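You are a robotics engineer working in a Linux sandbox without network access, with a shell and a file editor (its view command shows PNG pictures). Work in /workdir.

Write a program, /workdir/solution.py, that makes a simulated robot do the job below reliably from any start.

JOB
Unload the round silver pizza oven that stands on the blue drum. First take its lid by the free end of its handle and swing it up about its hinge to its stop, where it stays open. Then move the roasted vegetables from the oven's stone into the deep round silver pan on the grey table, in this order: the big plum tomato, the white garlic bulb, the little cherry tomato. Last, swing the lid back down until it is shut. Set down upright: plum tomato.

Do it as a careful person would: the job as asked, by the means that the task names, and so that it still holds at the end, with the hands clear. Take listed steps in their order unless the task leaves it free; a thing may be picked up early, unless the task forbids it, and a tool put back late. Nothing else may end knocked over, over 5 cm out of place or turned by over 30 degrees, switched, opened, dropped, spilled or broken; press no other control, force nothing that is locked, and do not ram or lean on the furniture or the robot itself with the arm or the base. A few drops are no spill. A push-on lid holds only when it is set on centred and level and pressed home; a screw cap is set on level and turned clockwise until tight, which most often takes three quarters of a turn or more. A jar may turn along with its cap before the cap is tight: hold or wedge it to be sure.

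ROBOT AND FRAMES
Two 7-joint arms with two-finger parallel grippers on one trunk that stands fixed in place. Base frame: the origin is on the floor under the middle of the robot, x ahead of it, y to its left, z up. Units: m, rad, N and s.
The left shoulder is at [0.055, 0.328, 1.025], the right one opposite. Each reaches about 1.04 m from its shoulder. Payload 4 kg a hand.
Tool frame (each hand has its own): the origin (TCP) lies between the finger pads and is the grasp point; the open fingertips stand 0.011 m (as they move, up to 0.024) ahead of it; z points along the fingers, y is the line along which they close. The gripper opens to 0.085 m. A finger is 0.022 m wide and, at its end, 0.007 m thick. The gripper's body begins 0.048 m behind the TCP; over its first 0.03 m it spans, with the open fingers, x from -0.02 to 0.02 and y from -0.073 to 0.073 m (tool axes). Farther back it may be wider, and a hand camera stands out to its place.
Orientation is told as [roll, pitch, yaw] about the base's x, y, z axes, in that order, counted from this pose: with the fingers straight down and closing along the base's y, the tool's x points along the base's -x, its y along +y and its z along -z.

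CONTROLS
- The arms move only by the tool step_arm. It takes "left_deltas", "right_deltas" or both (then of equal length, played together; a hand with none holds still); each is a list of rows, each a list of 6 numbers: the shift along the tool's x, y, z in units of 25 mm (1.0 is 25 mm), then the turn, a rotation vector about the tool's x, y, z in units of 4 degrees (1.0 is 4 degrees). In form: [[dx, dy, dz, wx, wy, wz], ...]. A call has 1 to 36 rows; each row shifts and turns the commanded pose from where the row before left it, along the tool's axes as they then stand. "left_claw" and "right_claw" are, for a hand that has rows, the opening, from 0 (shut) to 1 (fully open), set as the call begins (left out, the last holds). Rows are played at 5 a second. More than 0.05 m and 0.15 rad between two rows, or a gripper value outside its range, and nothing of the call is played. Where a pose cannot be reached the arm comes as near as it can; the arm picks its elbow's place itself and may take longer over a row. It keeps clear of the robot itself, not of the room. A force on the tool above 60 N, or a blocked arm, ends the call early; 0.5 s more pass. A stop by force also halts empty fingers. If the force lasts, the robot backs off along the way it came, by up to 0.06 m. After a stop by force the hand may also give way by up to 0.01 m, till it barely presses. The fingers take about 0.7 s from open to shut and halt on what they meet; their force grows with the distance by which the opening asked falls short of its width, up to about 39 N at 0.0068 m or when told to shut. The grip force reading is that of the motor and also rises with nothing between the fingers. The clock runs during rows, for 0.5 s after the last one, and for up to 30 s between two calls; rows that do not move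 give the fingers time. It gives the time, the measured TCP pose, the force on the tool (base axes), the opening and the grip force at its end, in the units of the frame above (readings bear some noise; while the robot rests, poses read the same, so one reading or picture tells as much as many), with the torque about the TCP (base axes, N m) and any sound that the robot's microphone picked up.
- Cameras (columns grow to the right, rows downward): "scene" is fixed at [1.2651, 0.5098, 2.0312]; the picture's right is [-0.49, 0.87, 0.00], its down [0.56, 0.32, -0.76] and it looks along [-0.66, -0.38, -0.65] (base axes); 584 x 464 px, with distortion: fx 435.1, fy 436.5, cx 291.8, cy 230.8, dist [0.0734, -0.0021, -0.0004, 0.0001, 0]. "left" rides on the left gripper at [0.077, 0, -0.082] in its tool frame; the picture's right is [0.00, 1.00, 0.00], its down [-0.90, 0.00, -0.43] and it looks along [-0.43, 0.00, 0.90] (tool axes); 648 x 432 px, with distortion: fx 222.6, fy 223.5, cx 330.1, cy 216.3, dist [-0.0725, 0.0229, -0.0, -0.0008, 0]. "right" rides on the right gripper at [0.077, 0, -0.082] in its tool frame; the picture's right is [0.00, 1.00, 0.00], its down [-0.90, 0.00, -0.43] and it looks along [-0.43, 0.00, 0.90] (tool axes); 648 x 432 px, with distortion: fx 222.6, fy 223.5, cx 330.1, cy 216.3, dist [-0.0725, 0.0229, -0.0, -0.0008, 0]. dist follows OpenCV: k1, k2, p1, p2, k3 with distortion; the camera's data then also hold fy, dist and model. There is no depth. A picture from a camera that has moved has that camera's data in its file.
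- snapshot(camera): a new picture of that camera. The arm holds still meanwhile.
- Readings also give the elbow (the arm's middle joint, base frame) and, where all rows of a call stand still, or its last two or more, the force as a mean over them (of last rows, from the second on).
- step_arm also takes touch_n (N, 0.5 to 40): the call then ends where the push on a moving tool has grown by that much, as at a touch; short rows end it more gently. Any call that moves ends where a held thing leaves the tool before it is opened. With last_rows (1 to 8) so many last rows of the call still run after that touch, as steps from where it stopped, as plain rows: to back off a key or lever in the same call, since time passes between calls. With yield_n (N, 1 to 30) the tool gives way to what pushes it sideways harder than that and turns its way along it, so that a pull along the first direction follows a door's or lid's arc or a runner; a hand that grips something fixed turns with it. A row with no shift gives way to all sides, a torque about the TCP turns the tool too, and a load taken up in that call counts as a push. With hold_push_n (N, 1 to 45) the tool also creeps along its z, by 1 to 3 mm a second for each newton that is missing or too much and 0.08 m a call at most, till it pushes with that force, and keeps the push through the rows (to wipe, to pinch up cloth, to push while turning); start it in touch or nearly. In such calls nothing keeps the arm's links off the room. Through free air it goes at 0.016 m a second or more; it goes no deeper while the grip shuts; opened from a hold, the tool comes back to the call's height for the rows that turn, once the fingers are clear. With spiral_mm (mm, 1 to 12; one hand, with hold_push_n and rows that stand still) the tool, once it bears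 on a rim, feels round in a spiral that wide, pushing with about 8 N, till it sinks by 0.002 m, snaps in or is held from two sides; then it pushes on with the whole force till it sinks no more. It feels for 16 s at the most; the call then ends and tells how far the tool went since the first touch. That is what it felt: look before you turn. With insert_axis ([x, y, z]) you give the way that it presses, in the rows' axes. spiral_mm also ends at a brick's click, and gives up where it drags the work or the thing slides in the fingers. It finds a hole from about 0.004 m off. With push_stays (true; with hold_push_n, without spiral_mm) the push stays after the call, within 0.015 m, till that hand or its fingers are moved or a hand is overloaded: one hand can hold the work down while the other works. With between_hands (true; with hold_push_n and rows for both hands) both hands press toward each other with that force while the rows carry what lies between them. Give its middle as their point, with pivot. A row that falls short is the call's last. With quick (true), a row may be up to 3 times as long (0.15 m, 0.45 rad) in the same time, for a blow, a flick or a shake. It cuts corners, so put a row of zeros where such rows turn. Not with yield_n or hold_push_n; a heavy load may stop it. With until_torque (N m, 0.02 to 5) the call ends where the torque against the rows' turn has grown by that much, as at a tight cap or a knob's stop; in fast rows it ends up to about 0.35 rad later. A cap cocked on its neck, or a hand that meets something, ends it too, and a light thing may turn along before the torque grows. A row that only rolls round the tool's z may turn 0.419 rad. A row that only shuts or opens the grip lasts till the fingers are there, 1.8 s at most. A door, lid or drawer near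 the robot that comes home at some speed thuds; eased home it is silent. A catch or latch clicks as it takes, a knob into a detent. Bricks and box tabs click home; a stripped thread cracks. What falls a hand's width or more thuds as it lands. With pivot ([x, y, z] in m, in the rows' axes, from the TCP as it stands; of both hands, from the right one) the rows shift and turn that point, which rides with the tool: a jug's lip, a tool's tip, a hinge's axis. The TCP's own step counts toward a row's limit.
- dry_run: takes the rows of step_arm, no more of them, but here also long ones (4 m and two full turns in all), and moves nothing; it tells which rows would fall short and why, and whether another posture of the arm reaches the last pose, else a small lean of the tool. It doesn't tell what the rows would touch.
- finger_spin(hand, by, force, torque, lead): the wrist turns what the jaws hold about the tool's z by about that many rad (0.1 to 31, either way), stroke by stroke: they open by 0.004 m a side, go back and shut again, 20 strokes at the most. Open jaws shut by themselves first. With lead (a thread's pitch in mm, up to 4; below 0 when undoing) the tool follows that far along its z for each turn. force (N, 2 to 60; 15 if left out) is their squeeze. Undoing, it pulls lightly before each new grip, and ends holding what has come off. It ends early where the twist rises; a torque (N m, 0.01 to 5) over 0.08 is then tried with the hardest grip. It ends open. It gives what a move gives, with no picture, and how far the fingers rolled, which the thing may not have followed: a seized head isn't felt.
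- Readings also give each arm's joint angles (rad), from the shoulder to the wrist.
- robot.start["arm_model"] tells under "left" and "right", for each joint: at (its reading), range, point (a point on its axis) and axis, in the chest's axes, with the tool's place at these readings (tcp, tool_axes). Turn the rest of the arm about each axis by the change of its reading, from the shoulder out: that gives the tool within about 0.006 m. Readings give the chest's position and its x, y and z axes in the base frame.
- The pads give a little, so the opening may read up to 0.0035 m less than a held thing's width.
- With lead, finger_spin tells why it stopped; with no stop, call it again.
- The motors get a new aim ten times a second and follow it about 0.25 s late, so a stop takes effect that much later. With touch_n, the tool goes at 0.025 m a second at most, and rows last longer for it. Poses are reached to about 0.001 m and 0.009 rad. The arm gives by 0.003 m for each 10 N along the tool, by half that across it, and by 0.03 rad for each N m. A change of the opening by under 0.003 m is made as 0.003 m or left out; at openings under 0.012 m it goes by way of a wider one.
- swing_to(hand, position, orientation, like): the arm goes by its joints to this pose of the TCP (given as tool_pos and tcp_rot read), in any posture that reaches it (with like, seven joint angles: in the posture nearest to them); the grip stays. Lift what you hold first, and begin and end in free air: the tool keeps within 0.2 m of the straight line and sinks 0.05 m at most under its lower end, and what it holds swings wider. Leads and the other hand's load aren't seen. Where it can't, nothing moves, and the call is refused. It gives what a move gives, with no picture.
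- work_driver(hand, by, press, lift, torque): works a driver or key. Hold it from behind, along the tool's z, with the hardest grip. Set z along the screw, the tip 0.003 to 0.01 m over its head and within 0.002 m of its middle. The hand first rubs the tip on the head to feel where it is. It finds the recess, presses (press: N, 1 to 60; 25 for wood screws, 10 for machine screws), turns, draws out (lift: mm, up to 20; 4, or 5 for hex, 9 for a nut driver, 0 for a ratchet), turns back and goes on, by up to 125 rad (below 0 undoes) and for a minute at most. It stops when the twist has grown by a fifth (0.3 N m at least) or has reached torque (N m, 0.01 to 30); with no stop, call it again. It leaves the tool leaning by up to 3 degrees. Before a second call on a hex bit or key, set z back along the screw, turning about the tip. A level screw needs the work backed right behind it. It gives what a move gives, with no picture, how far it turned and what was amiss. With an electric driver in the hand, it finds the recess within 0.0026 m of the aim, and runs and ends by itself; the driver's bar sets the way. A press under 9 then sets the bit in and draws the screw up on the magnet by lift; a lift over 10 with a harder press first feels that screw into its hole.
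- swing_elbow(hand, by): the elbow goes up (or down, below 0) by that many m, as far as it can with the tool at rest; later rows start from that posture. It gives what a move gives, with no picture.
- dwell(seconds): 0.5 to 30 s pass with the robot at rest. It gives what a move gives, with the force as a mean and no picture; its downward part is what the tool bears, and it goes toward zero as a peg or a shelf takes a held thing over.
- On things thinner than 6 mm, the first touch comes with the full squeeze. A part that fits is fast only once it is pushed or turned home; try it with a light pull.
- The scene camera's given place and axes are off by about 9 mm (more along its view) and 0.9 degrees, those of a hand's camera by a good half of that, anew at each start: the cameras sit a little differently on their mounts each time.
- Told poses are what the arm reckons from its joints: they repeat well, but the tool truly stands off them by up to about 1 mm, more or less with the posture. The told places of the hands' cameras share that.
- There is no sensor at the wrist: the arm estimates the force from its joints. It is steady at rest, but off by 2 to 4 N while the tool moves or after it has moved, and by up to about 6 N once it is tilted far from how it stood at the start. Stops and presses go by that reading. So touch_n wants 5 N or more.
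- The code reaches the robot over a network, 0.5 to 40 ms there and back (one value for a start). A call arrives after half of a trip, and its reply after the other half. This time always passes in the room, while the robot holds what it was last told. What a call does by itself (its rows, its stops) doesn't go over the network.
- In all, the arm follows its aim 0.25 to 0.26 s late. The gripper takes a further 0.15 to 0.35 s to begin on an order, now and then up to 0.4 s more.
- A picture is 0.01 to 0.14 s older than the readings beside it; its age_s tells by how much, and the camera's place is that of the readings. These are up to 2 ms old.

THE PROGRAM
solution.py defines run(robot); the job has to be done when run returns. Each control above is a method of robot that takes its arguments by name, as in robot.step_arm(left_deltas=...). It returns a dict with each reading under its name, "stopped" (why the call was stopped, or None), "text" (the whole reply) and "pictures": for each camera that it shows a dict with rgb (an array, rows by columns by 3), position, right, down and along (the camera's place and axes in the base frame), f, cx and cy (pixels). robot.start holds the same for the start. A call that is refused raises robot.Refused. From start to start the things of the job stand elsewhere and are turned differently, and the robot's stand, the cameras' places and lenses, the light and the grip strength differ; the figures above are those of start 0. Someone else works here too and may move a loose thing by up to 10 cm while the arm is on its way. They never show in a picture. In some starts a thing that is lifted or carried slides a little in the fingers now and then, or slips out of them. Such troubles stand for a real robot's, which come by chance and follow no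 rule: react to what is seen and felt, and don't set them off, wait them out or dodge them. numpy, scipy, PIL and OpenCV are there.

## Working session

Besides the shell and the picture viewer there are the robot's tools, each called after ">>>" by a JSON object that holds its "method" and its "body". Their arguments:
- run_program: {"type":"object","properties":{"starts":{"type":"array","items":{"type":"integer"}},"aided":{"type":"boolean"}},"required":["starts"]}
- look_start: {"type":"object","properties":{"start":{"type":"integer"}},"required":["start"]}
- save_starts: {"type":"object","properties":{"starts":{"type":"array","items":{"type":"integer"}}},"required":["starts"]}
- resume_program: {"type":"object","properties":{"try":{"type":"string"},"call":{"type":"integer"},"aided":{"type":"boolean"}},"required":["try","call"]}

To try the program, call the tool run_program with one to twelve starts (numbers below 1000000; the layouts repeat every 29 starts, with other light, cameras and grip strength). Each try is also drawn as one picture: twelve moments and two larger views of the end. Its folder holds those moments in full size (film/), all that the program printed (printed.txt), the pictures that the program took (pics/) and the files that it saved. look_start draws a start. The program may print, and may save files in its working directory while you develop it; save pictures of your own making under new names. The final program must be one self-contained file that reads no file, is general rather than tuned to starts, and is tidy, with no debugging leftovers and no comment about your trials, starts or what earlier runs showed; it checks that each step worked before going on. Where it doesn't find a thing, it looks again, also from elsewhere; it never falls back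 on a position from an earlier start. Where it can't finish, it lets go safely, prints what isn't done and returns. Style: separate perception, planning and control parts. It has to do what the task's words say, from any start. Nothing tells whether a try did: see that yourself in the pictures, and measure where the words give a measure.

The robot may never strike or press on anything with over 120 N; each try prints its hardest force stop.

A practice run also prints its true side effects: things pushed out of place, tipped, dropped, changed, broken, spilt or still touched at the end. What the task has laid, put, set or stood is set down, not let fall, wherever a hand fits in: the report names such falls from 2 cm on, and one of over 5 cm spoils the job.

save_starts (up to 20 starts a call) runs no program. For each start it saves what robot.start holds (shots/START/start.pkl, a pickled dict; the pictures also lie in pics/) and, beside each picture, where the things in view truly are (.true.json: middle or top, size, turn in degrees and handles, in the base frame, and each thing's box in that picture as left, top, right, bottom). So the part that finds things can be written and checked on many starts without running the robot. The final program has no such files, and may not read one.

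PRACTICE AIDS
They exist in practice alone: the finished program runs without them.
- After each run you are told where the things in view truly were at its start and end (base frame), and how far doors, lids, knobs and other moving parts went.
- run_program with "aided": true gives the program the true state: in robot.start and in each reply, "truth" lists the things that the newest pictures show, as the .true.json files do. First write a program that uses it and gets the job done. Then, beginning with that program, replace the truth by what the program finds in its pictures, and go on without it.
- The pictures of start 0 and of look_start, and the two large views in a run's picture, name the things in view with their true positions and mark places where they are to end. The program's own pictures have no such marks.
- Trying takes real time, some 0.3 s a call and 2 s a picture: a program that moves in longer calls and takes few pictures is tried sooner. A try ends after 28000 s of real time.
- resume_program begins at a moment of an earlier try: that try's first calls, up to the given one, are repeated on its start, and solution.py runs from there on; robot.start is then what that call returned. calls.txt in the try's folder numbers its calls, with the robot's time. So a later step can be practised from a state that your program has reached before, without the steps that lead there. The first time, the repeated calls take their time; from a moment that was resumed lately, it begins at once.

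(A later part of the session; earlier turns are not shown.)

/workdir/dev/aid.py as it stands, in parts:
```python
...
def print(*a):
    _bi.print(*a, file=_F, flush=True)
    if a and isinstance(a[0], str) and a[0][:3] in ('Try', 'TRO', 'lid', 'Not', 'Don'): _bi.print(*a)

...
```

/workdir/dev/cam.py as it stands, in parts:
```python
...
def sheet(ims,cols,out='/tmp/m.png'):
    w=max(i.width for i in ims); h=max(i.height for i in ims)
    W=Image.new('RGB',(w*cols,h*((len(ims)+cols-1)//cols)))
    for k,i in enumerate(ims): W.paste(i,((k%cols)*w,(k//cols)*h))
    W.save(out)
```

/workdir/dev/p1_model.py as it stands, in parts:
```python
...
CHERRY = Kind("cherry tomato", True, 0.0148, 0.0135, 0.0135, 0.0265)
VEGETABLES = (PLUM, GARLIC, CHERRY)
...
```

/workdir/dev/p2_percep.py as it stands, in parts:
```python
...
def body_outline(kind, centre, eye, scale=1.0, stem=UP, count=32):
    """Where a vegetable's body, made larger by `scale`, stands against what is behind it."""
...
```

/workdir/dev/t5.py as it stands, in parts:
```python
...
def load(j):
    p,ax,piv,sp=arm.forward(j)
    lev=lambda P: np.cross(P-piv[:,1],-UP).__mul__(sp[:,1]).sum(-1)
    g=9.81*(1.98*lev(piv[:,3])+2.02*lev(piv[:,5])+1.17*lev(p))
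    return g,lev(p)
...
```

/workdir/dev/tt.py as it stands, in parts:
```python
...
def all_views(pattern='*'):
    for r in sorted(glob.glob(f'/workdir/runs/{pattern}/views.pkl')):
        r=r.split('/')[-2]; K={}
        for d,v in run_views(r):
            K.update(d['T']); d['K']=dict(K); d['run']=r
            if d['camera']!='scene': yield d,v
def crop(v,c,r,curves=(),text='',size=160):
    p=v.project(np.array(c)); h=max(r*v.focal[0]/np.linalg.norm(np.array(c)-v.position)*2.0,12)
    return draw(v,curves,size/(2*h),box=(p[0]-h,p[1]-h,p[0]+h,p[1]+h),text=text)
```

```bash
cd /workdir; sed -n 305,365p dev/p2_percep.py; echo ......; sed -n 295,312p dev/p3_plan.py; cat dev/tt.py dev/t8.py dev/t9.py dev/t4.py
```

```text
    """Per pixel, from 0 to 1: how far from grey, how blue and how red."""
    r, g, b = np.moveaxis(cv2.GaussianBlur(view.rgb, (0, 0), 1.2).astype(np.float32) + 6, -1, 0)
    most, least = np.maximum(np.maximum(r, g), b), np.minimum(np.minimum(r, g), b)
    return (np.clip(4 * (1 - least / most) - 1, 0, 1), np.clip(2 * np.log(b / r) - 0.6, 0, 1),
            np.clip(2.5 * np.log(r / np.maximum(g, b)) - 1, 0, 1))


def best_places(places, scores, apart, count):
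    """The best-scoring places that lie apart from each other."""
    scores, chosen = scores.copy(), []
    while len(chosen) < count and np.isfinite(scores.max()):
        index = np.argmax(scores)
        chosen.append((places[index], scores[index]))
        scores[flat_distance(places, places[index]) < apart] = -np.inf
    return chosen


def floor_grid(middle, reach, step):
    steps = np.arange(-reach, reach + step / 2, step)
    return level(middle, 0.0) + level(np.stack(np.meshgrid(steps, steps), axis=-1).reshape(-1, 2), 0.0)


def lid_scores(view, centres, blur):
    """How much the picture looks like the shut lid over the blue drum, for each centre."""
    edges = edge_field(view, blur)
    coloured, blue, _ = colour_maps(view)
    votes, shown = (np.concatenate(parts, axis=-1) for parts in zip(*(
        edge_votes(view, edges, curve) for curve in shut_lid_outline(centres, view.position))))
    top = np.concatenate([circle(centres, radius, LID_TOP, 12) for radius in (0.06, 0.12, 0.17)], axis=-2)
    rough = np.linalg.norm(edge_field(view, 3.0), axis=-1)
    drum = near_arc(centres, 0.285, 0.82, view.position, 12)

    def mean(image, points):
        seen = view.shows(points)
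        return np.sum(pick(image, view.project(points)) * seen, axis=-1) / (seen.sum(axis=-1) + 4)

    return (votes.sum(axis=-1) / (0.6 * shown.sum(axis=-1) + 0.4 * shown.shape[-1])
            - 0.5 * mean(coloured + 0.5 * rough, top) + 0.15 * mean(blue, drum))


def facing_scores(view, centre, yaws):
    """How well the handle, the vents and the red label fit, for each way the oven may face."""
    grey = view.smooth.mean(axis=2)
    edges = edge_field(view, 1.2)
    _, _, red = colour_maps(view)
    pixel_size = np.linalg.norm(view.position - level(centre, LID_TOP)) / view.focal[0]
    width = 2 * int(0.02 / pixel_size) + 3
    spots = cv2.dilate(np.clip((cv2.morphologyEx(grey, cv2.MORPH_BLACKHAT, np.ones((width, width))) - 0.8) / 2,
                               0, 1), np.ones((width // 2, width // 2)))
    scores = np.zeros(len(yaws))
    for index, yaw in enumerate(yaws):
        oven = Oven(centre[0], centre[1], yaw)
        vents, label = oven.point(LID_VENTS), label_outline(oven, 0.75)
        if view.position[2] > LID_TOP + 0.1:
            scores[index] += np.sum(pick(spots, view.project(vents)) * view.shows(vents)) / 3
        if (view.position - centre) @ oven.front > BODY_RADIUS:
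            scores[index] += np.mean(pick(red, view.project(label)) * view.shows(label))
        sleeve = np.array(handle_outline(oven, 0.0, view.position))
        slack = floor_grid(np.zeros(3), 0.008, 0.004)[:, None, None]
        votes, _ = edge_votes(view, edges, sleeve + slack)
        bright = np.median(pick(grey, view.project(sleeve[:2].mean(axis=0) + slack[:, 0])), axis=1) / np.median(grey)
......

    def clearances(self, centres, world):
        """The free space round each sphere; the last ones are those of the hand."""
        distances = [world.distance(centres, GROUND_GIVE[-centres.shape[-2]:])]
        distances += [box_distance(centres, *box) for box in TRUNK_BOXES]
        distances.append(segment_distance(centres, self.arm.pivots[0] * [1, -1, 1], self.arm.shoulder * [1, -1, 1])
                         - 0.07)
        if self.idle is not None:
            squares = np.sum(centres ** 2, -1)[..., None] - 2 * centres @ self.idle.T + np.sum(self.idle ** 2, -1)
            distances.append((np.sqrt(np.abs(squares)) - RADII[:len(self.idle)]).min(axis=-1) - 0.01)
        return reduce(np.minimum, distances) - RADII[-centres.shape[-2]:]

    def arm_clearances(self, joints, gap, world):
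        centres = self.arm.centres(joints, gap)
        clear = self.clearances(centres, world)
        for start, end in ((level(self.arm.pivots[0], 0.8), self.arm.shoulder), (self.arm.shoulder, centres[:, 2:3])):
            own = segment_distance(centres[:, ON_HAND], start, end) - RADII[ON_HAND] - 0.06
            clear[:, ON_HAND] = np.minimum(clear[:, ON_HAND], own)
import pickle,glob,json,time,sys,numpy as np
from sol import *
np.set_printoptions(precision=3,suppress=True,linewidth=200)
def starts(): return sorted(int(p.split('/')[-1]) for p in glob.glob('/workdir/shots/*'))
def st(s): return pickle.load(open(f'/workdir/shots/{s}/start.pkl','rb'))
def truth(s):
    T={}
    for c in ('left','right','scene'):
        T.update({x['name']:x for x in json.load(open(f'/workdir/shots/{s}/pics/000_{c}.true.json'))['things']})
    return T
def oven_of(l):
    yaw=np.arctan2(l['axis'][1],l['axis'][0])+np.pi/2; yaw=np.radians(127)+np.round((yaw-np.radians(127))/(np.pi/4))*np.pi/4
    c=np.array(l['pivot'])+0.269*heading(yaw); return Oven(c[0],c[1],yaw)
def true_oven(s): return oven_of(truth(s)['pizza oven lid'])
def wrap(a): return (a+np.pi)%(2*np.pi)-np.pi
def pic(base):
    from PIL import Image
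    d=json.load(open(base+'.json')); d['rgb']=np.array(Image.open(base+'.png').convert('RGB')); return d
def draw(v,curves,k=1.0,box=None,text=''):
    from PIL import Image,ImageDraw
    rgb=v.rgb.copy(); rgb[v.hidden>0]=rgb[v.hidden>0]*np.array([1,.6,1])+np.array([0,0,0])
    box=box or (0,0,*v.size); x0,y0,x1,y1=[int(b) for b in box]
    im=Image.fromarray(rgb).crop((x0,y0,x1,y1)).resize((int((x1-x0)*k),int((y1-y0)*k)),Image.BICUBIC); d=ImageDraw.Draw(im)
    for P,col in curves:
        P=np.asarray(P).reshape(-1,3); P=P[v.depth(P)>.02]
        for u,w in (v.project(P)-[x0,y0]+.5)*k: d.rectangle([u-.7,w-.7,u+.7,w+.7],fill=col)
    d.text((3,3),text,fill='yellow'); return im
from cam import sheet

def run_views(run):
    """(record, view) for each snapshot of a run."""
    L=pickle.load(open(f'/workdir/runs/{run}/views.pkl','rb')); F=[f for f in sorted(glob.glob(f'/workdir/runs/{run}/pics/*.png')) if '/000_' not in f]
    assert len(L)==len(F),(run,len(L),len(F))
    from PIL import Image
    for d,f in zip(L,F):
        p=dict(d['picture']); p['rgb']=np.array(Image.open(f).convert('RGB')); c=d['camera']
        v=View(p,d.get(c+'_finger_gap')); d['file']=f; d['T']={t['name']:t for t in d.get('truth') or []}
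        yield d,(v.on_hand(d['mount']) if c!='scene' else v)

def all_views(pattern='*'):
    for r in sorted(glob.glob(f'/workdir/runs/{pattern}/views.pkl')):
        r=r.split('/')[-2]; K={}
        for d,v in run_views(r):
            K.update(d['T']); d['K']=dict(K); d['run']=r
            if d['camera']!='scene': yield d,v
def crop(v,c,r,curves=(),text='',size=160):
    p=v.project(np.array(c)); h=max(r*v.focal[0]/np.linalg.norm(np.array(c)-v.position)*2.0,12)
    return draw(v,curves,size/(2*h),box=(p[0]-h,p[1]-h,p[0]+h,p[1]+h),text=text)
from tt import *
import sol
R=[]; t0=time.time(); ims=[]
for d,v in all_views(sys.argv[1] if len(sys.argv)>1 else '01*'):
    K=d['K']
    if not all(k in K for k in('pizza oven lid','deep pizza pan')) or K['pizza oven lid']['now']<50: continue
    if d['stack'][3] not in ('look_at','pick_up','inspect','set_down'): continue
    o=oven_of(K['pizza oven lid']); C={}; held=None; side=d['camera']
    pose=(np.array(d[side+'_tool_pos']),Rotation.from_euler('xyz',d[side+'_tcp_rot']).as_matrix()@TOOL_DOWN)
    for k in VEGETABLES:
        if k.name in K:
            C[k]=np.array(K[k.name]['centre'])-[0,0,.0085*(k is GARLIC)]
            if k.name in d['T'] and np.linalg.norm(C[k]-pose[0])<.03 and d[side+'_grasp_force']>1:
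                held=k; off=(C[k]-pose[0])@pose[1]; off[1]=0; sol.DBG2[:]=[]
                h=find_held(v,k,pose,off+np.array([0,0,.006])@pose[1])
                R.append(dict(run=d['run'],n=d['n'],st='held',k='held '+k.name,s=sol.DBG2[0][1],e=(h.centre-C[k]),vis=1,dist=0,lean=np.degrees(h.lean()),dbg=list(sol.DBG) if k.upright else ''))
                v=v.without(body_outline(k,h.centre,v.position,1.2))
    G=((level(o.centre,STONE_HEIGHT),STONE_RADIUS),(level(K['deep pizza pan']['centre'],PAN_FLOOR),.164))
    sol.DBG2[:]=[]; F=find_vegetables(v,o,G,[k for k in VEGETABLES if k is not held])
    for k,s,c in list(sol.DBG2):
        there=k in C
        vis=from_above(v,o,C[k],.06,.002).shows(body_outline(k,C[k],v.position)).mean() if there and v.position[2]>C[k][2]+.04 else 0
        if k in F and k.upright: with_stem(v,k,c)
        R.append(dict(run=d['run'],n=d['n'],st=d['stack'][3],k=k.name,s=s,c=c,e=(c-C[k]) if there and c is not None else None,vis=vis,dist=np.linalg.norm(v.position-C[k]) if there else 0,lean=np.degrees(F[k].lean()) if k in F else 0,dbg=list(sol.DBG) if k.upright else ''))
pickle.dump(R,open('/tmp/R8.pkl','wb')); print(time.time()-t0)
from tt import *
R=pickle.load(open('/tmp/R8.pkl','rb'))
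f=lambda x:print('  ',x['run'],x['n'],x['st'],'s %.2f vis %.2f dist %.2f lean %.0f'%(x['s'],x['vis'],x['dist'],x['lean']),None if x['e'] is None else (x['e']*1000).round(1),np.round(x['dbg'],2) if x['dbg'] else '')
for k in VEGETABLES:
    X=[x for x in R if x['k']==k.name]; good=lambda x:x['e'] is not None and np.linalg.norm(x['e'])<.008
    V=[x for x in X if x['vis']>.95]; E=[np.linalg.norm(x['e'][:2])*1000 for x in V if good(x)]
    print(k.name,len(V),len(E),np.percentile(E,[50,90,100]),'scores',np.percentile([x['s'] for x in V],[0,10,50]))
    print(' weakest visible'); [f(x) for x in sorted(V,key=lambda x:x['s'] if good(x) else -9)[:3]]
    print(' strongest bad'); [f(x) for x in sorted([x for x in X if not good(x)],key=lambda x:-x['s'])[:4]]
    H=[x for x in R if x['k']=='held '+k.name]; E=np.array([x['e'] for x in H])*1000
    print(' held',len(H),'mean',E.mean(0),'sd',E.std(0),'score',np.percentile([x['s'] for x in H],[0,10,50])); [f(x) for x in sorted(H,key=lambda x:-abs(x['e'][2]))[:3]]
    if k.upright: print(' lean',np.percentile([x['lean'] for x in X+H if x['s']>.6],[50,90])); [f(x) for x in sorted(X+H,key=lambda x:-x['lean'])[:5]]
from tt import *
rng=np.random.default_rng(0)
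for s in [int(a) for a in sys.argv[1:]]:
    S=st(s); o=true_oven(s); W=World(o,lid_angle=LID_STOP,pan=np.array(truth(s)['deep pizza pan']['centre'])); arms={h:Arm(S,h) for h in ('left','right')}
    for kind in (PLUM,CHERRY):
      for x,y in ((.15,0),(0,0),(-.15,0),(0,.16),(0,-.16),(-.1,.11),(-.1,-.11),(.11,.11),(.11,-.11)):
        out=''
        for h,a in arms.items():
            P=Planner(a,a.known_joints,None,[],rng); t=time.time()
            r=P.transfer(W,Vegetable(kind,o.point([x,y,STONE_HEIGHT+kind.waist])))
            out+=f' | {h} {time.time()-t:.1f}s '+(f'c{r[0].cost:.2f} e{r[0].ease:.2f} tilt{np.degrees(np.arccos(-r[0].poses[1][1][2,2])):.0f}' if r else 'none               ')
        print(s,kind.name[:4],(x,y),out)
```

```bash
cd /workdir; grep -n -A40 "to the cherry" runs/020_start5/log.txt | cut -c1-260 | head -120
```

```text
142:PLAN [ 0.079  0.316  0.115  1.413 -0.22   0.741  0.287] to the cherry tomato right 0.9 0.7 z [ 0.63   0.101 -0.77 ] 6.7s
143-95 snap right ['deliver', 'attempt', 'run']
144-    find_pan None [0.44 0.94 0.15] true [0.695, 0.262, 0.92] 0.2s
145-    find_vegetables plum 0.28 | cher 0.92 [-1.  -1.6 -0.5] | garl 0.46 true [[0.639, 0.195, 0.933], [0.711, 0.27, 0.935], [0.759, -0.287, 1.058]] 0.6s
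146-    find_vegetables  0.0s
147-96 step_arm right 3  p [ 0.724 -0.294  1.106] lag [-0.5 -0.1  0. ] F [-0.9 -1.  -0.3] gap 0.06 0.1 lift 18.0 t 197.6   
148-97 step_arm right 9  p [ 0.752 -0.289  1.071] lag [-0.4 -0.1  0.1] F [ 0.3 -0.3 -0.1] gap 0.06 0.0 lift 15.0 t 199.9   
149-98 snap right ['deliver', 'attempt', 'run']
150-    find_pan None [ 0.56 -0.    0.08] true [0.695, 0.262, 0.92] 0.2s
151-    find_vegetables plum 0.27 | cher 0.97 [-0.5 -1.6 -0.5] | garl 0.40 true [[0.639, 0.195, 0.933], [0.711, 0.27, 0.935], [0.759, -0.287, 1.058]] 0.4s
152-    find_vegetables  0.0s
153-99 step_arm right 3 0.3117647058823529 p [ 0.752 -0.29   1.071] lag [-0.2 -0.   0.3] F [ 0.3 -0.4 -0.2] gap 0.0269 0.1 lift 15.0 t 203.0 stopped in row 3 (right hand): the held thing left the tool; the comma  
154-Trying the cherry tomato again: it is not between the fingers
155-100 step_arm right 3 0.7282352941176471 p [ 0.752 -0.29   1.071] lag [-0.2 -0.   0.3] F [ 0.2 -0.3 -0.1] gap 0.0617 0.0 lift 15.0 t 204.8   
156-101 step_arm right 6  p [ 0.698 -0.299  1.136] lag [0.5 0.7 0.6] F [-1.  -0.7 -0.7] gap 0.0617 0.0 lift 20.9 t 206.5   
157-102 swing right dev 0.04 t 208.3 
158-103 step_arm right 3 1.0 p [ 0.632 -0.306  1.193] lag [ 66.6   7.4 -55.9] F [-0.6 -0.6 -1.3] gap 0.0852 0.1 lift 30.8 t 210.1   
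159-PLAN [ 0.099  0.098  0.131  1.573 -0.195  0.704  0.266] to have a look right 0.02 1.0 z [ 0.699  0.094 -0.709] 0.6s
160-104 snap right ['locate', 'deliver', 'attempt']
161-    find_pan None [0.7  0.31 0.32] true [0.695, 0.262, 0.92] 0.2s
162-    find_vegetables plum 0.70 [-0.2 -0.5  0. ] lean 6/0 | cher 0.82 [-1.5 -1.7 -0.5] | garl 0.68 [  0.3 -11.9  -0.5] true [[0.639, 0.195, 0.933], [0.711, 0.27, 0.935], [0.759, -0.288, 1.058]] 0.7s
163-    find_vegetables  0.0s
164-105 swing right dev 0.004 t 216.0 
165-106 step_arm right 3 0.7011764705882353 p [ 0.695 -0.3    1.133] lag [3.9 1.5 3.2] F [-0.8 -1.3 -1.5] gap 0.0593 0.0 lift 21.9 t 217.5   
166:PLAN [ 0.046  0.288  0.075  1.494 -0.234  0.638  0.31 ] to the cherry tomato right 1.06 0.5 z [ 0.667  0.105 -0.738] 3.8s
167-107 snap right ['deliver', 'attempt', 'run']
168-    find_pan None [0.48 0.94 0.15] true [0.695, 0.262, 0.92] 0.2s
169-    find_vegetables plum 0.27 | cher 0.86 [-1.  -1.7 -0.5] | garl 0.49 true [[0.639, 0.195, 0.933], [0.711, 0.27, 0.935], [0.759, -0.288, 1.058]] 0.6s
170-    find_vegetables  0.0s
171-108 step_arm right 4  p [ 0.72  -0.295  1.105] lag [ 1.1 -0.4 -0.2] F [-0.2  0.5 -2.3] gap 0.0593 0.1 lift 18.9 t 219.7   
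172-109 step_arm right 10  p [ 0.751 -0.291  1.071] lag [-0.1 -0.2 -0.1] F [-0.5 -1.2 -0.9] gap 0.0593 0.0 lift 15.6 t 222.2   
173-110 snap right ['deliver', 'attempt', 'run']
174-    find_pan None [ 0.56 -0.    0.08] true [0.695, 0.262, 0.92] 0.2s
175-    find_vegetables plum 0.27 | cher 0.93 [ 0.1 -1.1 -0.5] | garl 0.50 true [[0.639, 0.195, 0.933], [0.711, 0.27, 0.935], [0.759, -0.288, 1.058]] 0.4s
176-    find_vegetables  0.0s
177-111 step_arm right 3 0.3117647058823529 p [ 0.752 -0.291  1.071] lag [-0.9  0.2 -0.2] F [-0.6 -1.1 -0.5] gap 0.0269 0.4 lift 15.5 t 224.6   
178-Trying the cherry tomato again: it is not between the fingers
179-112 step_arm right 3 0.7282352941176471 p [ 0.752 -0.291  1.071] lag [-0.9  0.1 -0.2] F [-0.6 -1.2 -0.3] gap 0.0617 0.1 lift 15.5 t 226.1   
180-113 step_arm right 6  p [ 0.695 -0.3    1.134] lag [ 0.9  0.3 -0.2] F [ 0.1 -0.6 -1.5] gap 0.0617 0.0 lift 21.9 t 228.0   
181-114 swing right dev 0.023 t 230.6 
182-115 step_arm right 3 1.0 p [ 0.622 -0.299  1.223] lag [ 73.4  -1.4 -89.2] F [-0.8 -0.8 -0.7] gap 0.0852 0.0 lift 31.8 t 232.1   
183-PLAN [ 0.09   0.088  0.043  1.467 -0.011  0.835 -0.149] to have a look right 0.03 1.0 z [ 0.682  0.037 -0.73 ] 0.6s
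184-116 snap right ['locate', 'deliver', 'attempt']
185-    find_pan [ 2.  -6.4] [0.72 0.14 0.52] true [0.695, 0.262, 0.92] 0.2s
186-    find_vegetables plum 0.90 [ 0.2 -1.3  0. ] lean 5/0 | cher 0.81 [-2.  -1.8 -0.5] | garl 0.65 [  0.7 -11.9  -0.5] true [[0.639, 0.195, 0.933], [0.711, 0.27, 0.935], [0.76, -0.289, 1.058]] 0.8s
187-    find_vegetables  0.0s
188-117 swing right dev 0.015 t 238.6 
189-118 step_arm right 3 0.7011764705882353 p [ 0.699 -0.276  1.137] lag [ -3.8 -23.7  -2.8] F [-0.6 -0.2 -0.8] gap 0.0593 0.0 lift 22.2 t 240.4   
190:PLAN [ 0.445  0.36   0.34   1.364  0.192  0.799 -0.494] to the cherry tomato right 0.97 0.63 z [ 0.621 -0.152 -0.769] 3.8s
191-119 snap right ['deliver', 'attempt', 'run']
192-    find_pan None [0.04 0.67 0.08] true [0.695, 0.262, 0.92] 0.2s
193-    find_vegetables plum 0.28 | cher 0.89 [-1.4 -1.2 -0.5] | garl 0.42 true [[0.639, 0.195, 0.933], [0.711, 0.27, 0.935], [0.76, -0.289, 1.058]] 0.5s
194-    find_vegetables  0.0s
195-120 step_arm right 4  p [ 0.724 -0.282  1.105] lag [0.2 0.3 0.7] F [-0.3 -0.4 -0.7] gap 0.0593 0.0 lift 19.0 t 242.5   
196-121 step_arm right 9  p [ 0.753 -0.289  1.073] lag [-0.1 -0.2 -1.2] F [-1.3 -0.3 -1.7] gap 0.0593 0.0 lift 15.7 t 244.8   
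197-122 snap right ['deliver', 'attempt', 'run']
198-    find_pan None [0. 0. 0.] true [0.695, 0.262, 0.92] 0.2s
199-    find_vegetables plum 0.27 | cher 0.92 [-0.4 -1.8 -0.5] | garl 0.37 true [[0.639, 0.195, 0.933], [0.711, 0.27, 0.935], [0.76, -0.289, 1.058]] 0.4s
200-    find_vegetables  0.0s
201-123 step_arm right 3 0.3117647058823529 p [ 0.752 -0.289  1.073] lag [ 0.   0.  -1.4] F [-1.3  0.1 -1.6] gap 0.0271 1.2 lift 15.7 t 247.2   
202-124 step_arm right 5  p [ 0.752 -0.289  1.141] lag [0.  0.1 0.2] F [ 0.8 -1.5 -2.4] gap 0.0271 1.7 lift 15.8 t 248.7   
203-125 step_arm right 20  p [0.591 0.275 1.14 ] lag [3.8 1.3 1.4] F [ 0.4  0.5 -1.8] gap 0.0271 1.1 lift 5.3 t 253.2   
204-126 snap right ['set_down', 'deliver', 'attempt']
205-    find_held cher [ 0.1 -1.7 -2.2] slid [-0.3  0.3 -1.1] [0.75] 0.1s
206-    find_pan [-0.7 -5.1] [0.57 0.48 0.76] true [0.695, 0.262, 0.92] 0.2s
207-    find_vegetables plum 0.60 | garl 0.78 [ 2.9 -2.3 -0.5] true [[0.639, 0.195, 0.933], [0.711, 0.27, 0.935], [0.597, 0.278, 1.125]] 0.4s
208-    find_vegetables  0.0s
209-127 step_arm right 10  p [0.597 0.279 0.961] lag [-1.2 -0.9  0.8] F [-0.9 -0.8 -1.4] gap 0.0271 2.1 lift 5.1 t 256.8   
210-128 snap right ['set_down', 'deliver', 'attempt']
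211-    find_held cher [ 0.1 -1.  -4.8] slid [-0.6 -0.3 -0.7] [0.85] 0.1s
212-    find_pan [-0.7 -4.4] [0.68 0.42 0.62] true [0.695, 0.262, 0.92] 0.2s
213-    find_vegetables plum 0.78 [ 2.4 -2.2  0. ] lean 9/0 | garl 0.81 [ 3.9 -2.5 -0.5] true [[0.639, 0.195, 0.933], [0.711, 0.27, 0.935], [0.603, 0.283, 0.946]] 0.2s
214-    find_vegetables  0.0s
215-129 step_arm right 6  p [0.598 0.279 0.94 ] lag [-0.6  0.2 -0.7] F [-0.7 -0.5 -2.2] gap 0.0271 1.4 lift 5.0 t 259.1   
216-130 step_arm right 3 0.7011764705882353 p [0.598 0.279 0.94 ] lag [-0.7  0.2 -0.7] F [-0.5 -0.5 -2.1] gap 0.06 0.1 lift 5.0 t 260.8   
217-131 step_arm right 6  p [0.553 0.248 1.004] lag [ 1.1 -0.3  0.9] F [-0.1 -0.8 -1.4] gap 0.06 0.0 lift 9.0 t 262.6   
218-132 snap right ['deliver', 'attempt', 'run']
219-    find_pan [-5.4 -3.7] [0.57 0.59 0.85] true [0.695, 0.262, 0.92] 0.2s
220-    find_vegetables plum 0.95 [-1.3 -0.8  0. ] lean 3/0 | cher 0.85 [-1.3 -2.  -0.5] | garl 0.82 [-7.7 -4.3 -0.5] true [[0.639, 0.195, 0.933], [0.711, 0.27, 0.935], [0.604, 0.284, 0.923]] 0.5s
221-    find_vegetables  0.0s
222-133 swing right dev 0.016 t 265.2 
223-134 step_arm right 3 1.0 p [0.557 0.184 1.132] lag [  -3.6   64.1 -126.5] F [-0.9 -1.2 -2.3] gap 0.0847 0.1 lift 13.9 t 266.7   
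224-PLAN [ 1.002  0.507  0.148  1.176  0.281  0.778 -0.6  ] to have a look right 0.01 1.0 z [ 0.598  0.328 -0.731] 0.6s
225-135 snap right ['check_pan', 'attempt', 'run']
226-    find_pan [-3.4 -3.7] [0.65 0.56 0.92] true [0.695, 0.262, 0.92] 0.2s
227-    find_vegetables plum 1.00 [ 0.2 -0.8  0. ] lean 1/0 | cher 0.86 [-0.8 -2.  -0.5] | garl 0.89 [-3.2 -3.3 -0.5] true [[0.639, 0.195, 0.933], [0.711, 0.27, 0.935], [0.604, 0.284, 0.923]] 0.5s
228-    find_vegetables  0.0s
229-136 swing right dev 0.065 t 274.1 
230-137 swing right dev 0.026 t 276.3 
```

```bash
cd /workdir/dev; cat > /tmp/a.py <<'E'
import sys; sys.path.insert(0,'/workdir/dev')
from tt import *
for r in sorted(glob.glob('/workdir/runs/*/views.pkl')):
    L=pickle.load(open(r,'rb')); K={}
    for d in L:
        for t in d.get('truth') or []:
            K.setdefault(t['name'],t)
    print(r.split('/')[-2],[(k.name[:4],K[k.name].get('size'),K[k.name].get('turn'),K[k.name]['centre'][2]) for k in VEGETABLES if k.name in K])
print(K['cherry tomato'])
E
python3 /tmp/a.py; grep -h "0.31176\|0.3117" ../runs/*/log.txt ../runs/*/printed.txt | cut -c1-200 | head -30
```

```text
007_start0 [('plum', None, None, 1.068), ('garl', [0.056, 0.056, 0.051], None, 1.07), ('cher', [0.03, 0.03, 0.027], None, 1.058)]
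015_start0 [('plum', None, None, 1.068), ('garl', [0.056, 0.056, 0.051], None, 1.07), ('cher', [0.03, 0.03, 0.027], None, 1.058)]
015_start1 [('plum', None, None, 1.068), ('garl', [0.056, 0.056, 0.051], None, 1.07), ('cher', [0.03, 0.03, 0.027], None, 1.058)]
015_start26 [('plum', None, None, 1.068), ('garl', [0.056, 0.056, 0.051], None, 1.07), ('cher', [0.03, 0.03, 0.027], None, 1.058)]
015_start3 []
015_start7 [('plum', None, None, 1.068), ('garl', [0.056, 0.056, 0.051], None, 1.07), ('cher', [0.03, 0.03, 0.027], None, 1.058)]
015_start9 [('plum', None, None, 1.068), ('garl', [0.056, 0.056, 0.051], None, 1.07), ('cher', [0.03, 0.03, 0.027], None, 1.058)]
018_start3 []
018_start32 []
018_start9 [('plum', None, None, 1.068), ('garl', [0.056, 0.056, 0.051], None, 1.07), ('cher', [0.03, 0.03, 0.027], None, 1.058)]
019_start32 [('plum', None, None, 1.068), ('garl', [0.056, 0.056, 0.051], None, 1.07), ('cher', [0.03, 0.03, 0.027], None, 1.058)]
019_start4 [('plum', None, None, 1.068), ('garl', [0.056, 0.056, 0.051], None, 1.07), ('cher', [0.03, 0.03, 0.027], None, 1.058)]
020_start2 [('plum', None, None, 1.068), ('garl', [0.056, 0.056, 0.051], None, 1.07), ('cher', [0.03, 0.03, 0.027], None, 1.058)]
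020_start5 [('plum', None, None, 1.068), ('garl', [0.056, 0.056, 0.051], None, 1.07), ('cher', [0.03, 0.03, 0.027], None, 1.058)]
{'name': 'cherry tomato', 'centre': [0.759, -0.287, 1.058], 'size': [0.03, 0.03, 0.027], 'yaw': 136.0, 'tilt': 0, 'foot_top_z': [1.044, 1.071]}
105 step_arm right 3 0.3117647058823529 p [0.735 0.053 1.071] lag [0.  0.3 0.4] F [ 0.1 -0.7  0.5] gap 0.0281 4.0 lift 10.4 t 189.0  
91 step_arm right 3 0.3117647058823529 p [ 0.743 -0.239  1.073] lag [ 0.1  0.1 -0. ] F [-1.1  1.5 -1. ] gap 0.0288 3.1 lift 17.6 t 166.3  
102 step_arm left 3 0.3117647058823529 p [ 0.647 -0.092  1.073] lag [ 0.5  0.9 -0.7] F [1.8 0.6 0.6] gap 0.0281 4.2 lift 10.3 t 223.0   
99 step_arm right 3 0.3117647058823529 p [ 0.752 -0.29   1.071] lag [-0.2 -0.   0.3] F [ 0.3 -0.4 -0.2] gap 0.0269 0.1 lift 15.0 t 203.0 stopped in row 3 (right hand): the held thing left the tool; th
111 step_arm right 3 0.3117647058823529 p [ 0.752 -0.291  1.071] lag [-0.9  0.2 -0.2] F [-0.6 -1.1 -0.5] gap 0.0269 0.4 lift 15.5 t 224.6   
123 step_arm right 3 0.3117647058823529 p [ 0.752 -0.289  1.073] lag [ 0.   0.  -1.4] F [-1.3  0.1 -1.6] gap 0.0271 1.2 lift 15.7 t 247.2   
88 step_arm right 3 0.3117647058823529 p [ 0.605 -0.326  1.073] lag [ 0.187 -1.121 -0.688] F [-3.1 -1.3  1.2] gap 0.028 4.2 t 151.8  
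97 step_arm left 3 0.3117647058823529 p [ 0.566 -0.07   1.072] lag [-0.341  0.041  0.779] F [ 1.8  0.2 -0.2] gap 0.0283 4.6 t 179.7  
96 step_arm right 3 0.3117647058823529 p [ 0.306 -0.737  1.073] lag [ 0.152 -0.201 -0.501] F [-0.8 -0.8  2. ] gap 0.0283 4.0 t 163.6  
92 step_arm right 3 0.3117647058823529 p [ 0.475 -0.41   1.073] lag [ 0.128  0.361 -0.791] F [ 1.1 -1.2  0.4] gap 0.0276 5.5 t 154.3  
99 step_arm right 3 0.3117647058823529 p [ 0.843 -0.032  1.071] lag [0.794 0.294 0.512] F [-0.1 -2.   1. ] gap 0.0281 3.2 t 180.8  
```

```bash
cd /workdir/dev; cat > /tmp/b.py <<'E'
import sys; sys.path.insert(0,'/workdir/dev')
from tt import *
ims=[]
for d,v in all_views('020_start5'):
    if d['n'] in (98,110,122,126,128,95):
        c=np.array(d['K']['cherry tomato']['centre'])
        ims.append(crop(v,c,0.03,[(body_outline(CHERRY,c,v.position),'yellow')],str(d['n']),size=400))
sheet(ims,3)
E
python3 /tmp/b.py; grep -n "def sheet" -A10 cam.py
```

```text
42:def sheet(ims,cols,out='/tmp/m.png'):
43-    w=max(i.width for i in ims); h=max(i.height for i in ims)
44-    W=Image.new('RGB',(w*cols,h*((len(ims)+cols-1)//cols)))
45-    for k,i in enumerate(ims): W.paste(i,((k%cols)*w,(k//cols)*h))
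46-    W.save(out)
```

View /tmp/m.png

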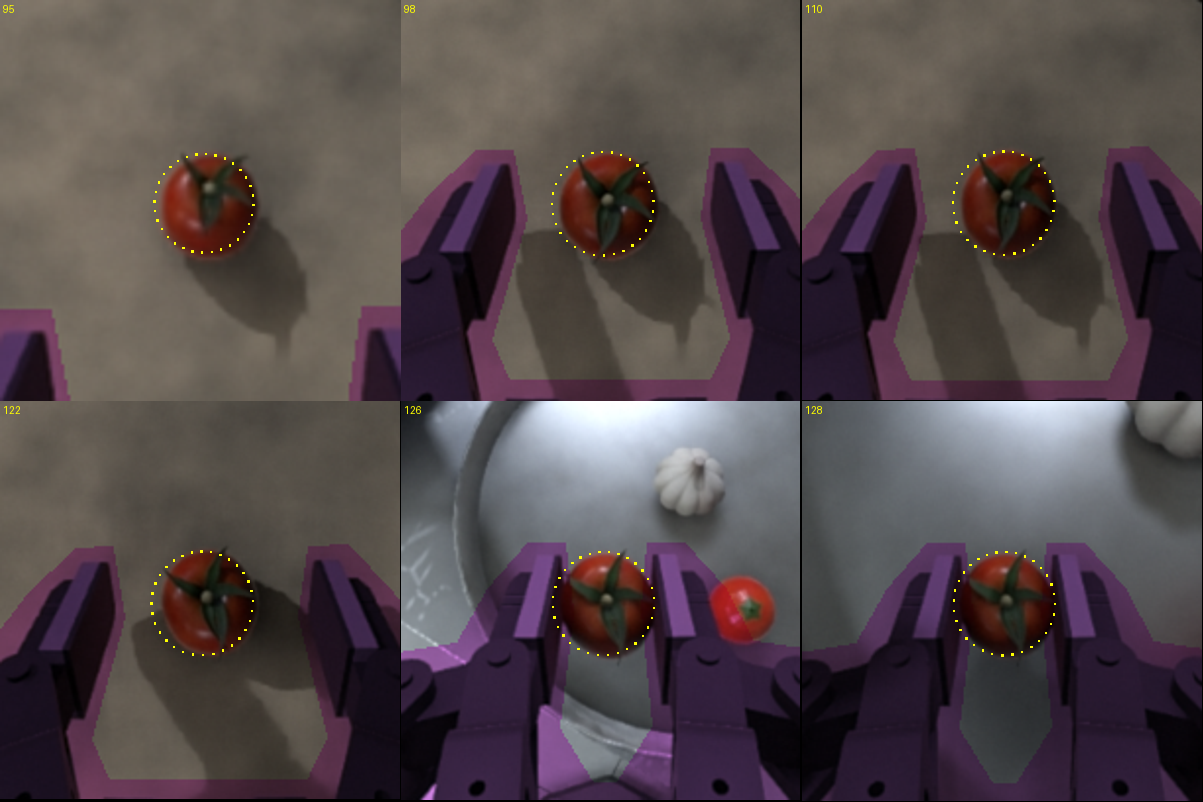

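```bash
cd /workdir; ls runs/010_start0 runs/020_start5; for r in 007 008 009 010 011 012 013 014; do echo == $r; grep -n -i "gap" runs/${r}_start0/printed.txt | awk '{print}' | grep -E "0\.02[0-9]|0\.03[0-3]" | cut -c1-220 | head -14; done
```

```text
runs/010_start0:
calls.txt
film
film.png
pics
printed.txt
solution.py

runs/020_start5:
calls.txt
film
film.png
log.txt
pics
printed.txt
solution.py
views.pkl
== 007
21:19 step_arm right 3 0.0 p [0.576 0.1   1.027] lag [-0.324  0.019  0.114] F [-4.9 -3.   0.5] gap 0.0264 38.5 t 46.1  
22:21 step_arm right 4  p [0.574 0.101 1.086] lag [ 0.223 -0.016  1.611] F [ -4.7  -4.2 -12.5] gap 0.0264 38.8 t 48.5  
23:22 step_arm right 4  p [0.576 0.097 1.148] lag [1.075 0.4   0.855] F [-5.8 -2.5 -9.6] gap 0.0264 38.1 t 49.8  
24:23 step_arm right 4  p [0.582 0.088 1.208] lag [1.622 0.751 0.823] F [-6.3 -6.7 -8.4] gap 0.0264 38.2 t 51.1  
25:24 step_arm right 4  p [0.591 0.074 1.267] lag [1.903 0.597 0.554] F [-9.4 -2.7 -7. ] gap 0.0264 38.7 t 52.4  
26:25 step_arm right 4  p [0.604 0.055 1.325] lag [ 1.779  1.081 -0.447] F [-7.  -4.3 -6.3] gap 0.0268 38.9 t 53.8  
27:26 step_arm right 4  p [0.621 0.033 1.379] lag [ 1.605  0.525 -0.082] F [-7.9 -6.2 -7.4] gap 0.0264 38.3 t 55.1  
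28:27 step_arm right 4  p [0.641 0.006 1.43 ] lag [ 1.221  0.454 -0.535] F [-4.5 -6.  -5.8] gap 0.0264 38.8 t 56.5  
29:28 step_arm right 4  p [ 0.664 -0.024  1.477] lag [ 1.255 -0.836  0.128] F [-6.6 -5.4 -6.8] gap 0.0264 38.5 t 57.8  
30:29 step_arm right 4  p [ 0.691 -0.059  1.521] lag [ 0.052 -0.867 -1.18 ] F [-2.1 -3.1 -1.9] gap 0.0264 38.7 t 59.0  
31:30 step_arm right 3  p [ 0.714 -0.088  1.552] lag [-1.28   0.209 -2.528] F [-0.1 -4.7  0.2] gap 0.0264 38.8 t 60.1  
32:31 step_arm right 2  p [ 0.715 -0.09   1.554] lag [-0.851 -0.088 -2.095] F [-1.1 -6.1  0. ] gap 0.0264 39.4 t 61.0  
33:32 step_arm right 2  p [ 0.716 -0.092  1.555] lag [-0.429 -0.211 -1.584] F [-1.3 -5.8 -0.4] gap 0.0264 38.3 t 62.0  
34:33 step_arm right 2  p [ 0.717 -0.093  1.556] lag [-0.404 -0.845 -1.386] F [-1.5 -4.5 -2.7] gap 0.0264 38.8 t 62.9  
== 008
== 009
== 010
== 011
== 012
== 013
== 014
```

```bash
cd /workdir; grep -h "0.48235\|0.54117" runs/*/log.txt runs/*/printed.txt | cut -c1-200 | head -40; grep -h "stopped in row\|held thing" runs/*/log.txt runs/*/printed.txt | cut -c1-250 | head
```

```text
68 step_arm right 3 0.4823529411764706 p [0.803 0.022 1.07 ] lag [-0.7  0.7 -0.1] F [-0.3 -0.8  0.4] gap 0.0427 6.4 lift 6.8 t 123.8  
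87 step_arm right 3 0.5411764705882353 p [0.722 0.155 1.069] lag [ 0.   1.2 -0.1] F [ 1.1 -2.3  0.8] gap 0.0559 37.0 lift 9.7 t 158.8  
53 step_arm right 3 0.4823529411764706 p [ 0.485 -0.236  1.069] lag [-1.  -0.1  1.4] F [-2.1 -0.7 -0.6] gap 0.0435 5.7 lift 47.0 t 102.8  
71 step_arm right 3 0.5411764705882353 p [ 0.651 -0.06   1.069] lag [-0.6  1.2  0.7] F [-1.9  1.  -2.1] gap 0.056 19.5 lift 18.9 t 132.6  
56 step_arm right 3 0.4823529411764706 p [ 0.755 -0.245  1.071] lag [ 0.1 -0.6 -0.6] F [-0.9 -2.8  0.4] gap 0.0428 7.3 lift 13.3 t 110.2   
78 step_arm right 3 0.5411764705882353 p [ 0.629 -0.272  1.069] lag [-0.3 -0.1  0.1] F [ 0.6 -2.5  1.8] gap 0.0547 43.6 lift 64.8 t 168.6   
54 step_arm right 3 0.4823529411764706 p [ 0.65  -0.297  1.071] lag [ 0.1  1.  -1. ] F [ 0.3 -0.8  0.4] gap 0.0427 6.5 lift 31.2 t 102.6   
78 step_arm left 3 0.5411764705882353 p [ 0.552 -0.133  1.069] lag [-0.3 -0.5  0.4] F [ 0.  -1.4  3. ] gap 0.0576 21.4 lift 12.1 t 159.5   
50 step_arm right 3 0.4823529411764706 p [ 0.742 -0.101  1.071] lag [ 0.066 -0.888 -0.89 ] F [-3.2 -1.3  2.1] gap 0.0428 6.6 t 90.0  
68 step_arm right 3 0.5411764705882353 p [ 0.709 -0.241  1.071] lag [ 0.14  -0.284 -0.589] F [-2.5 -2.1  2.8] gap 0.0548 37.3 t 119.2  
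50 step_arm right 3 0.4823529411764706 p [ 0.689 -0.143  1.071] lag [-0.228  0.255 -0.55 ] F [1.2 1.2 1.5] gap 0.0433 6.4 t 92.1  
69 step_arm right 3 0.5411764705882353 p [ 0.588 -0.253  1.071] lag [ 0.422  0.042 -1.142] F [-1.2  2.3  3.1] gap 0.0544 28.7 t 122.8  
58 step_arm right 3 0.4823529411764706 p [ 0.212 -0.616  1.071] lag [ 0.083  0.298 -0.636] F [ 1.3  0.4 -0.1] gap 0.0437 4.9 t 101.7  
77 step_arm right 3 0.5411764705882353 p [ 0.305 -0.598  1.07 ] lag [-0.631 -0.193 -0.97 ] F [ 0.3 -0.1  0.2] gap 0.0543 18.6 t 135.0  
53 step_arm right 3 0.4823529411764706 p [ 0.768 -0.215  1.072] lag [ 0.402  0.685 -1.646] F [-0.5 -0.6  1.2] gap 0.0427 7.0 t 89.7  
72 step_arm right 3 0.5411764705882353 p [ 0.556 -0.17   1.07 ] lag [ 0.531 -0.853 -0.967] F [-1.3 -1.1  1.4] gap 0.0581 37.7 t 122.3  
54 step_arm left 3 0.4823529411764706 p [0.854 0.064 1.07 ] lag [ 0.279 -0.222 -0.146] F [-1.5 -0.7 -0.6] gap 0.0423 8.3 t 96.4  
80 step_arm right 3 0.5411764705882353 p [ 0.787 -0.193  1.07 ] lag [ 1.53  -0.447  0.203] F [-0.5 -0.8 -0.5] gap 0.0551 38.9 t 150.8  
99 step_arm right 3 0.3117647058823529 p [ 0.752 -0.29   1.071] lag [-0.2 -0.   0.3] F [ 0.3 -0.4 -0.2] gap 0.0269 0.1 lift 15.0 t 203.0 stopped in row 3 (right hand): the held thing left the tool; the comma  
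left t 22.4 p [0.586  0.0861 1.2525] err [-0.0051  0.0041 -0.0202] 0.048 F [-9.5, 4.7, -5.9] T [0.29, -0.04, 0.63] gap 0.0268 38.5 q [-0.949, 0.888, -1.686, 1.958, 0.565, -0.171, 0.33] stop stopped in row 1 (left hand): the arm was blocked (hand on s
left t 29.9 p [ 0.6767 -0.0349  1.5013] err [-0.0013  0.0018 -0.0063] 0.020 F [-2.9, 3.8, -3.1] T [0.33, 0.01, -0.47] gap 0.0268 38.3 q [-0.325, 0.691, -1.555, 0.97, 0.496, 0.422, 0.262] stop stopped in row 2 (left hand): the arm was blocked (hand on
61 step_arm right 12  p [0.641 0.179 0.936] lag [ 0.059 -0.89  -5.1  ] F [-3.6 -0.7  2.1] gap 0.0348 34.1 t 102.0 stopped in row 11 (right hand): the force on the tool changed by as much as was asked; the commanded pose now lies on the row's line, as
79 step_arm right 12  p [0.59  0.263 0.937] lag [-0.237 -0.242 -6.   ] F [-2.8 -1.9  2.2] gap 0.054 35.6 t 132.9 stopped in row 12 (right hand): the force on the tool changed by as much as was asked; the commanded pose now lies on the row's line, as 
127 step_arm right 3 0.0 p [ 0.616 -0.3    1.07 ] lag [-0.387 -0.173 -6.843] F [-3.7 -3.1  0.3] gap 0.0128 38.8 t 218.6 stopped in row 1 (right hand): the held thing left the tool; the commanded pose is now the measured one 
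22 step_arm right 4  p [ 0.926 -0.199  1.026] lag [-0.023 -2.184 61.811] F [-0.5  1.5 -0.1] gap 0.0268 26.6 t 54.5 stopped in row 4 (right hand): the arm was blocked (hand on something outside); the commanded pose is now the measured one 
23 step_arm right 11  p [ 0.926 -0.199  1.026] lag [-0.023 -2.184 61.911] F [-1.4  1.3 -1.5] gap 0.0268 27.3 t 57.8 stopped in row 11 (right hand): the arm was blocked (hand on something outside); the commanded pose is now the measured one 
35 step_arm right 4  p [ 0.924 -0.2    1.027] lag [ 1.477 -1.584 60.911] F [-0.8  1.7  0. ] gap 0.0264 26.5 t 77.4 stopped in row 4 (right hand): the arm was blocked (hand on something outside); the commanded pose is now the measured one 
36 step_arm right 11  p [ 0.924 -0.199  1.027] lag [ 1.377 -1.684 60.911] F [-3.8  0.1 -0.4] gap 0.0268 26.3 t 80.6 stopped in row 11 (right hand): the arm was blocked (hand on something outside); the commanded pose is now the measured one 
```

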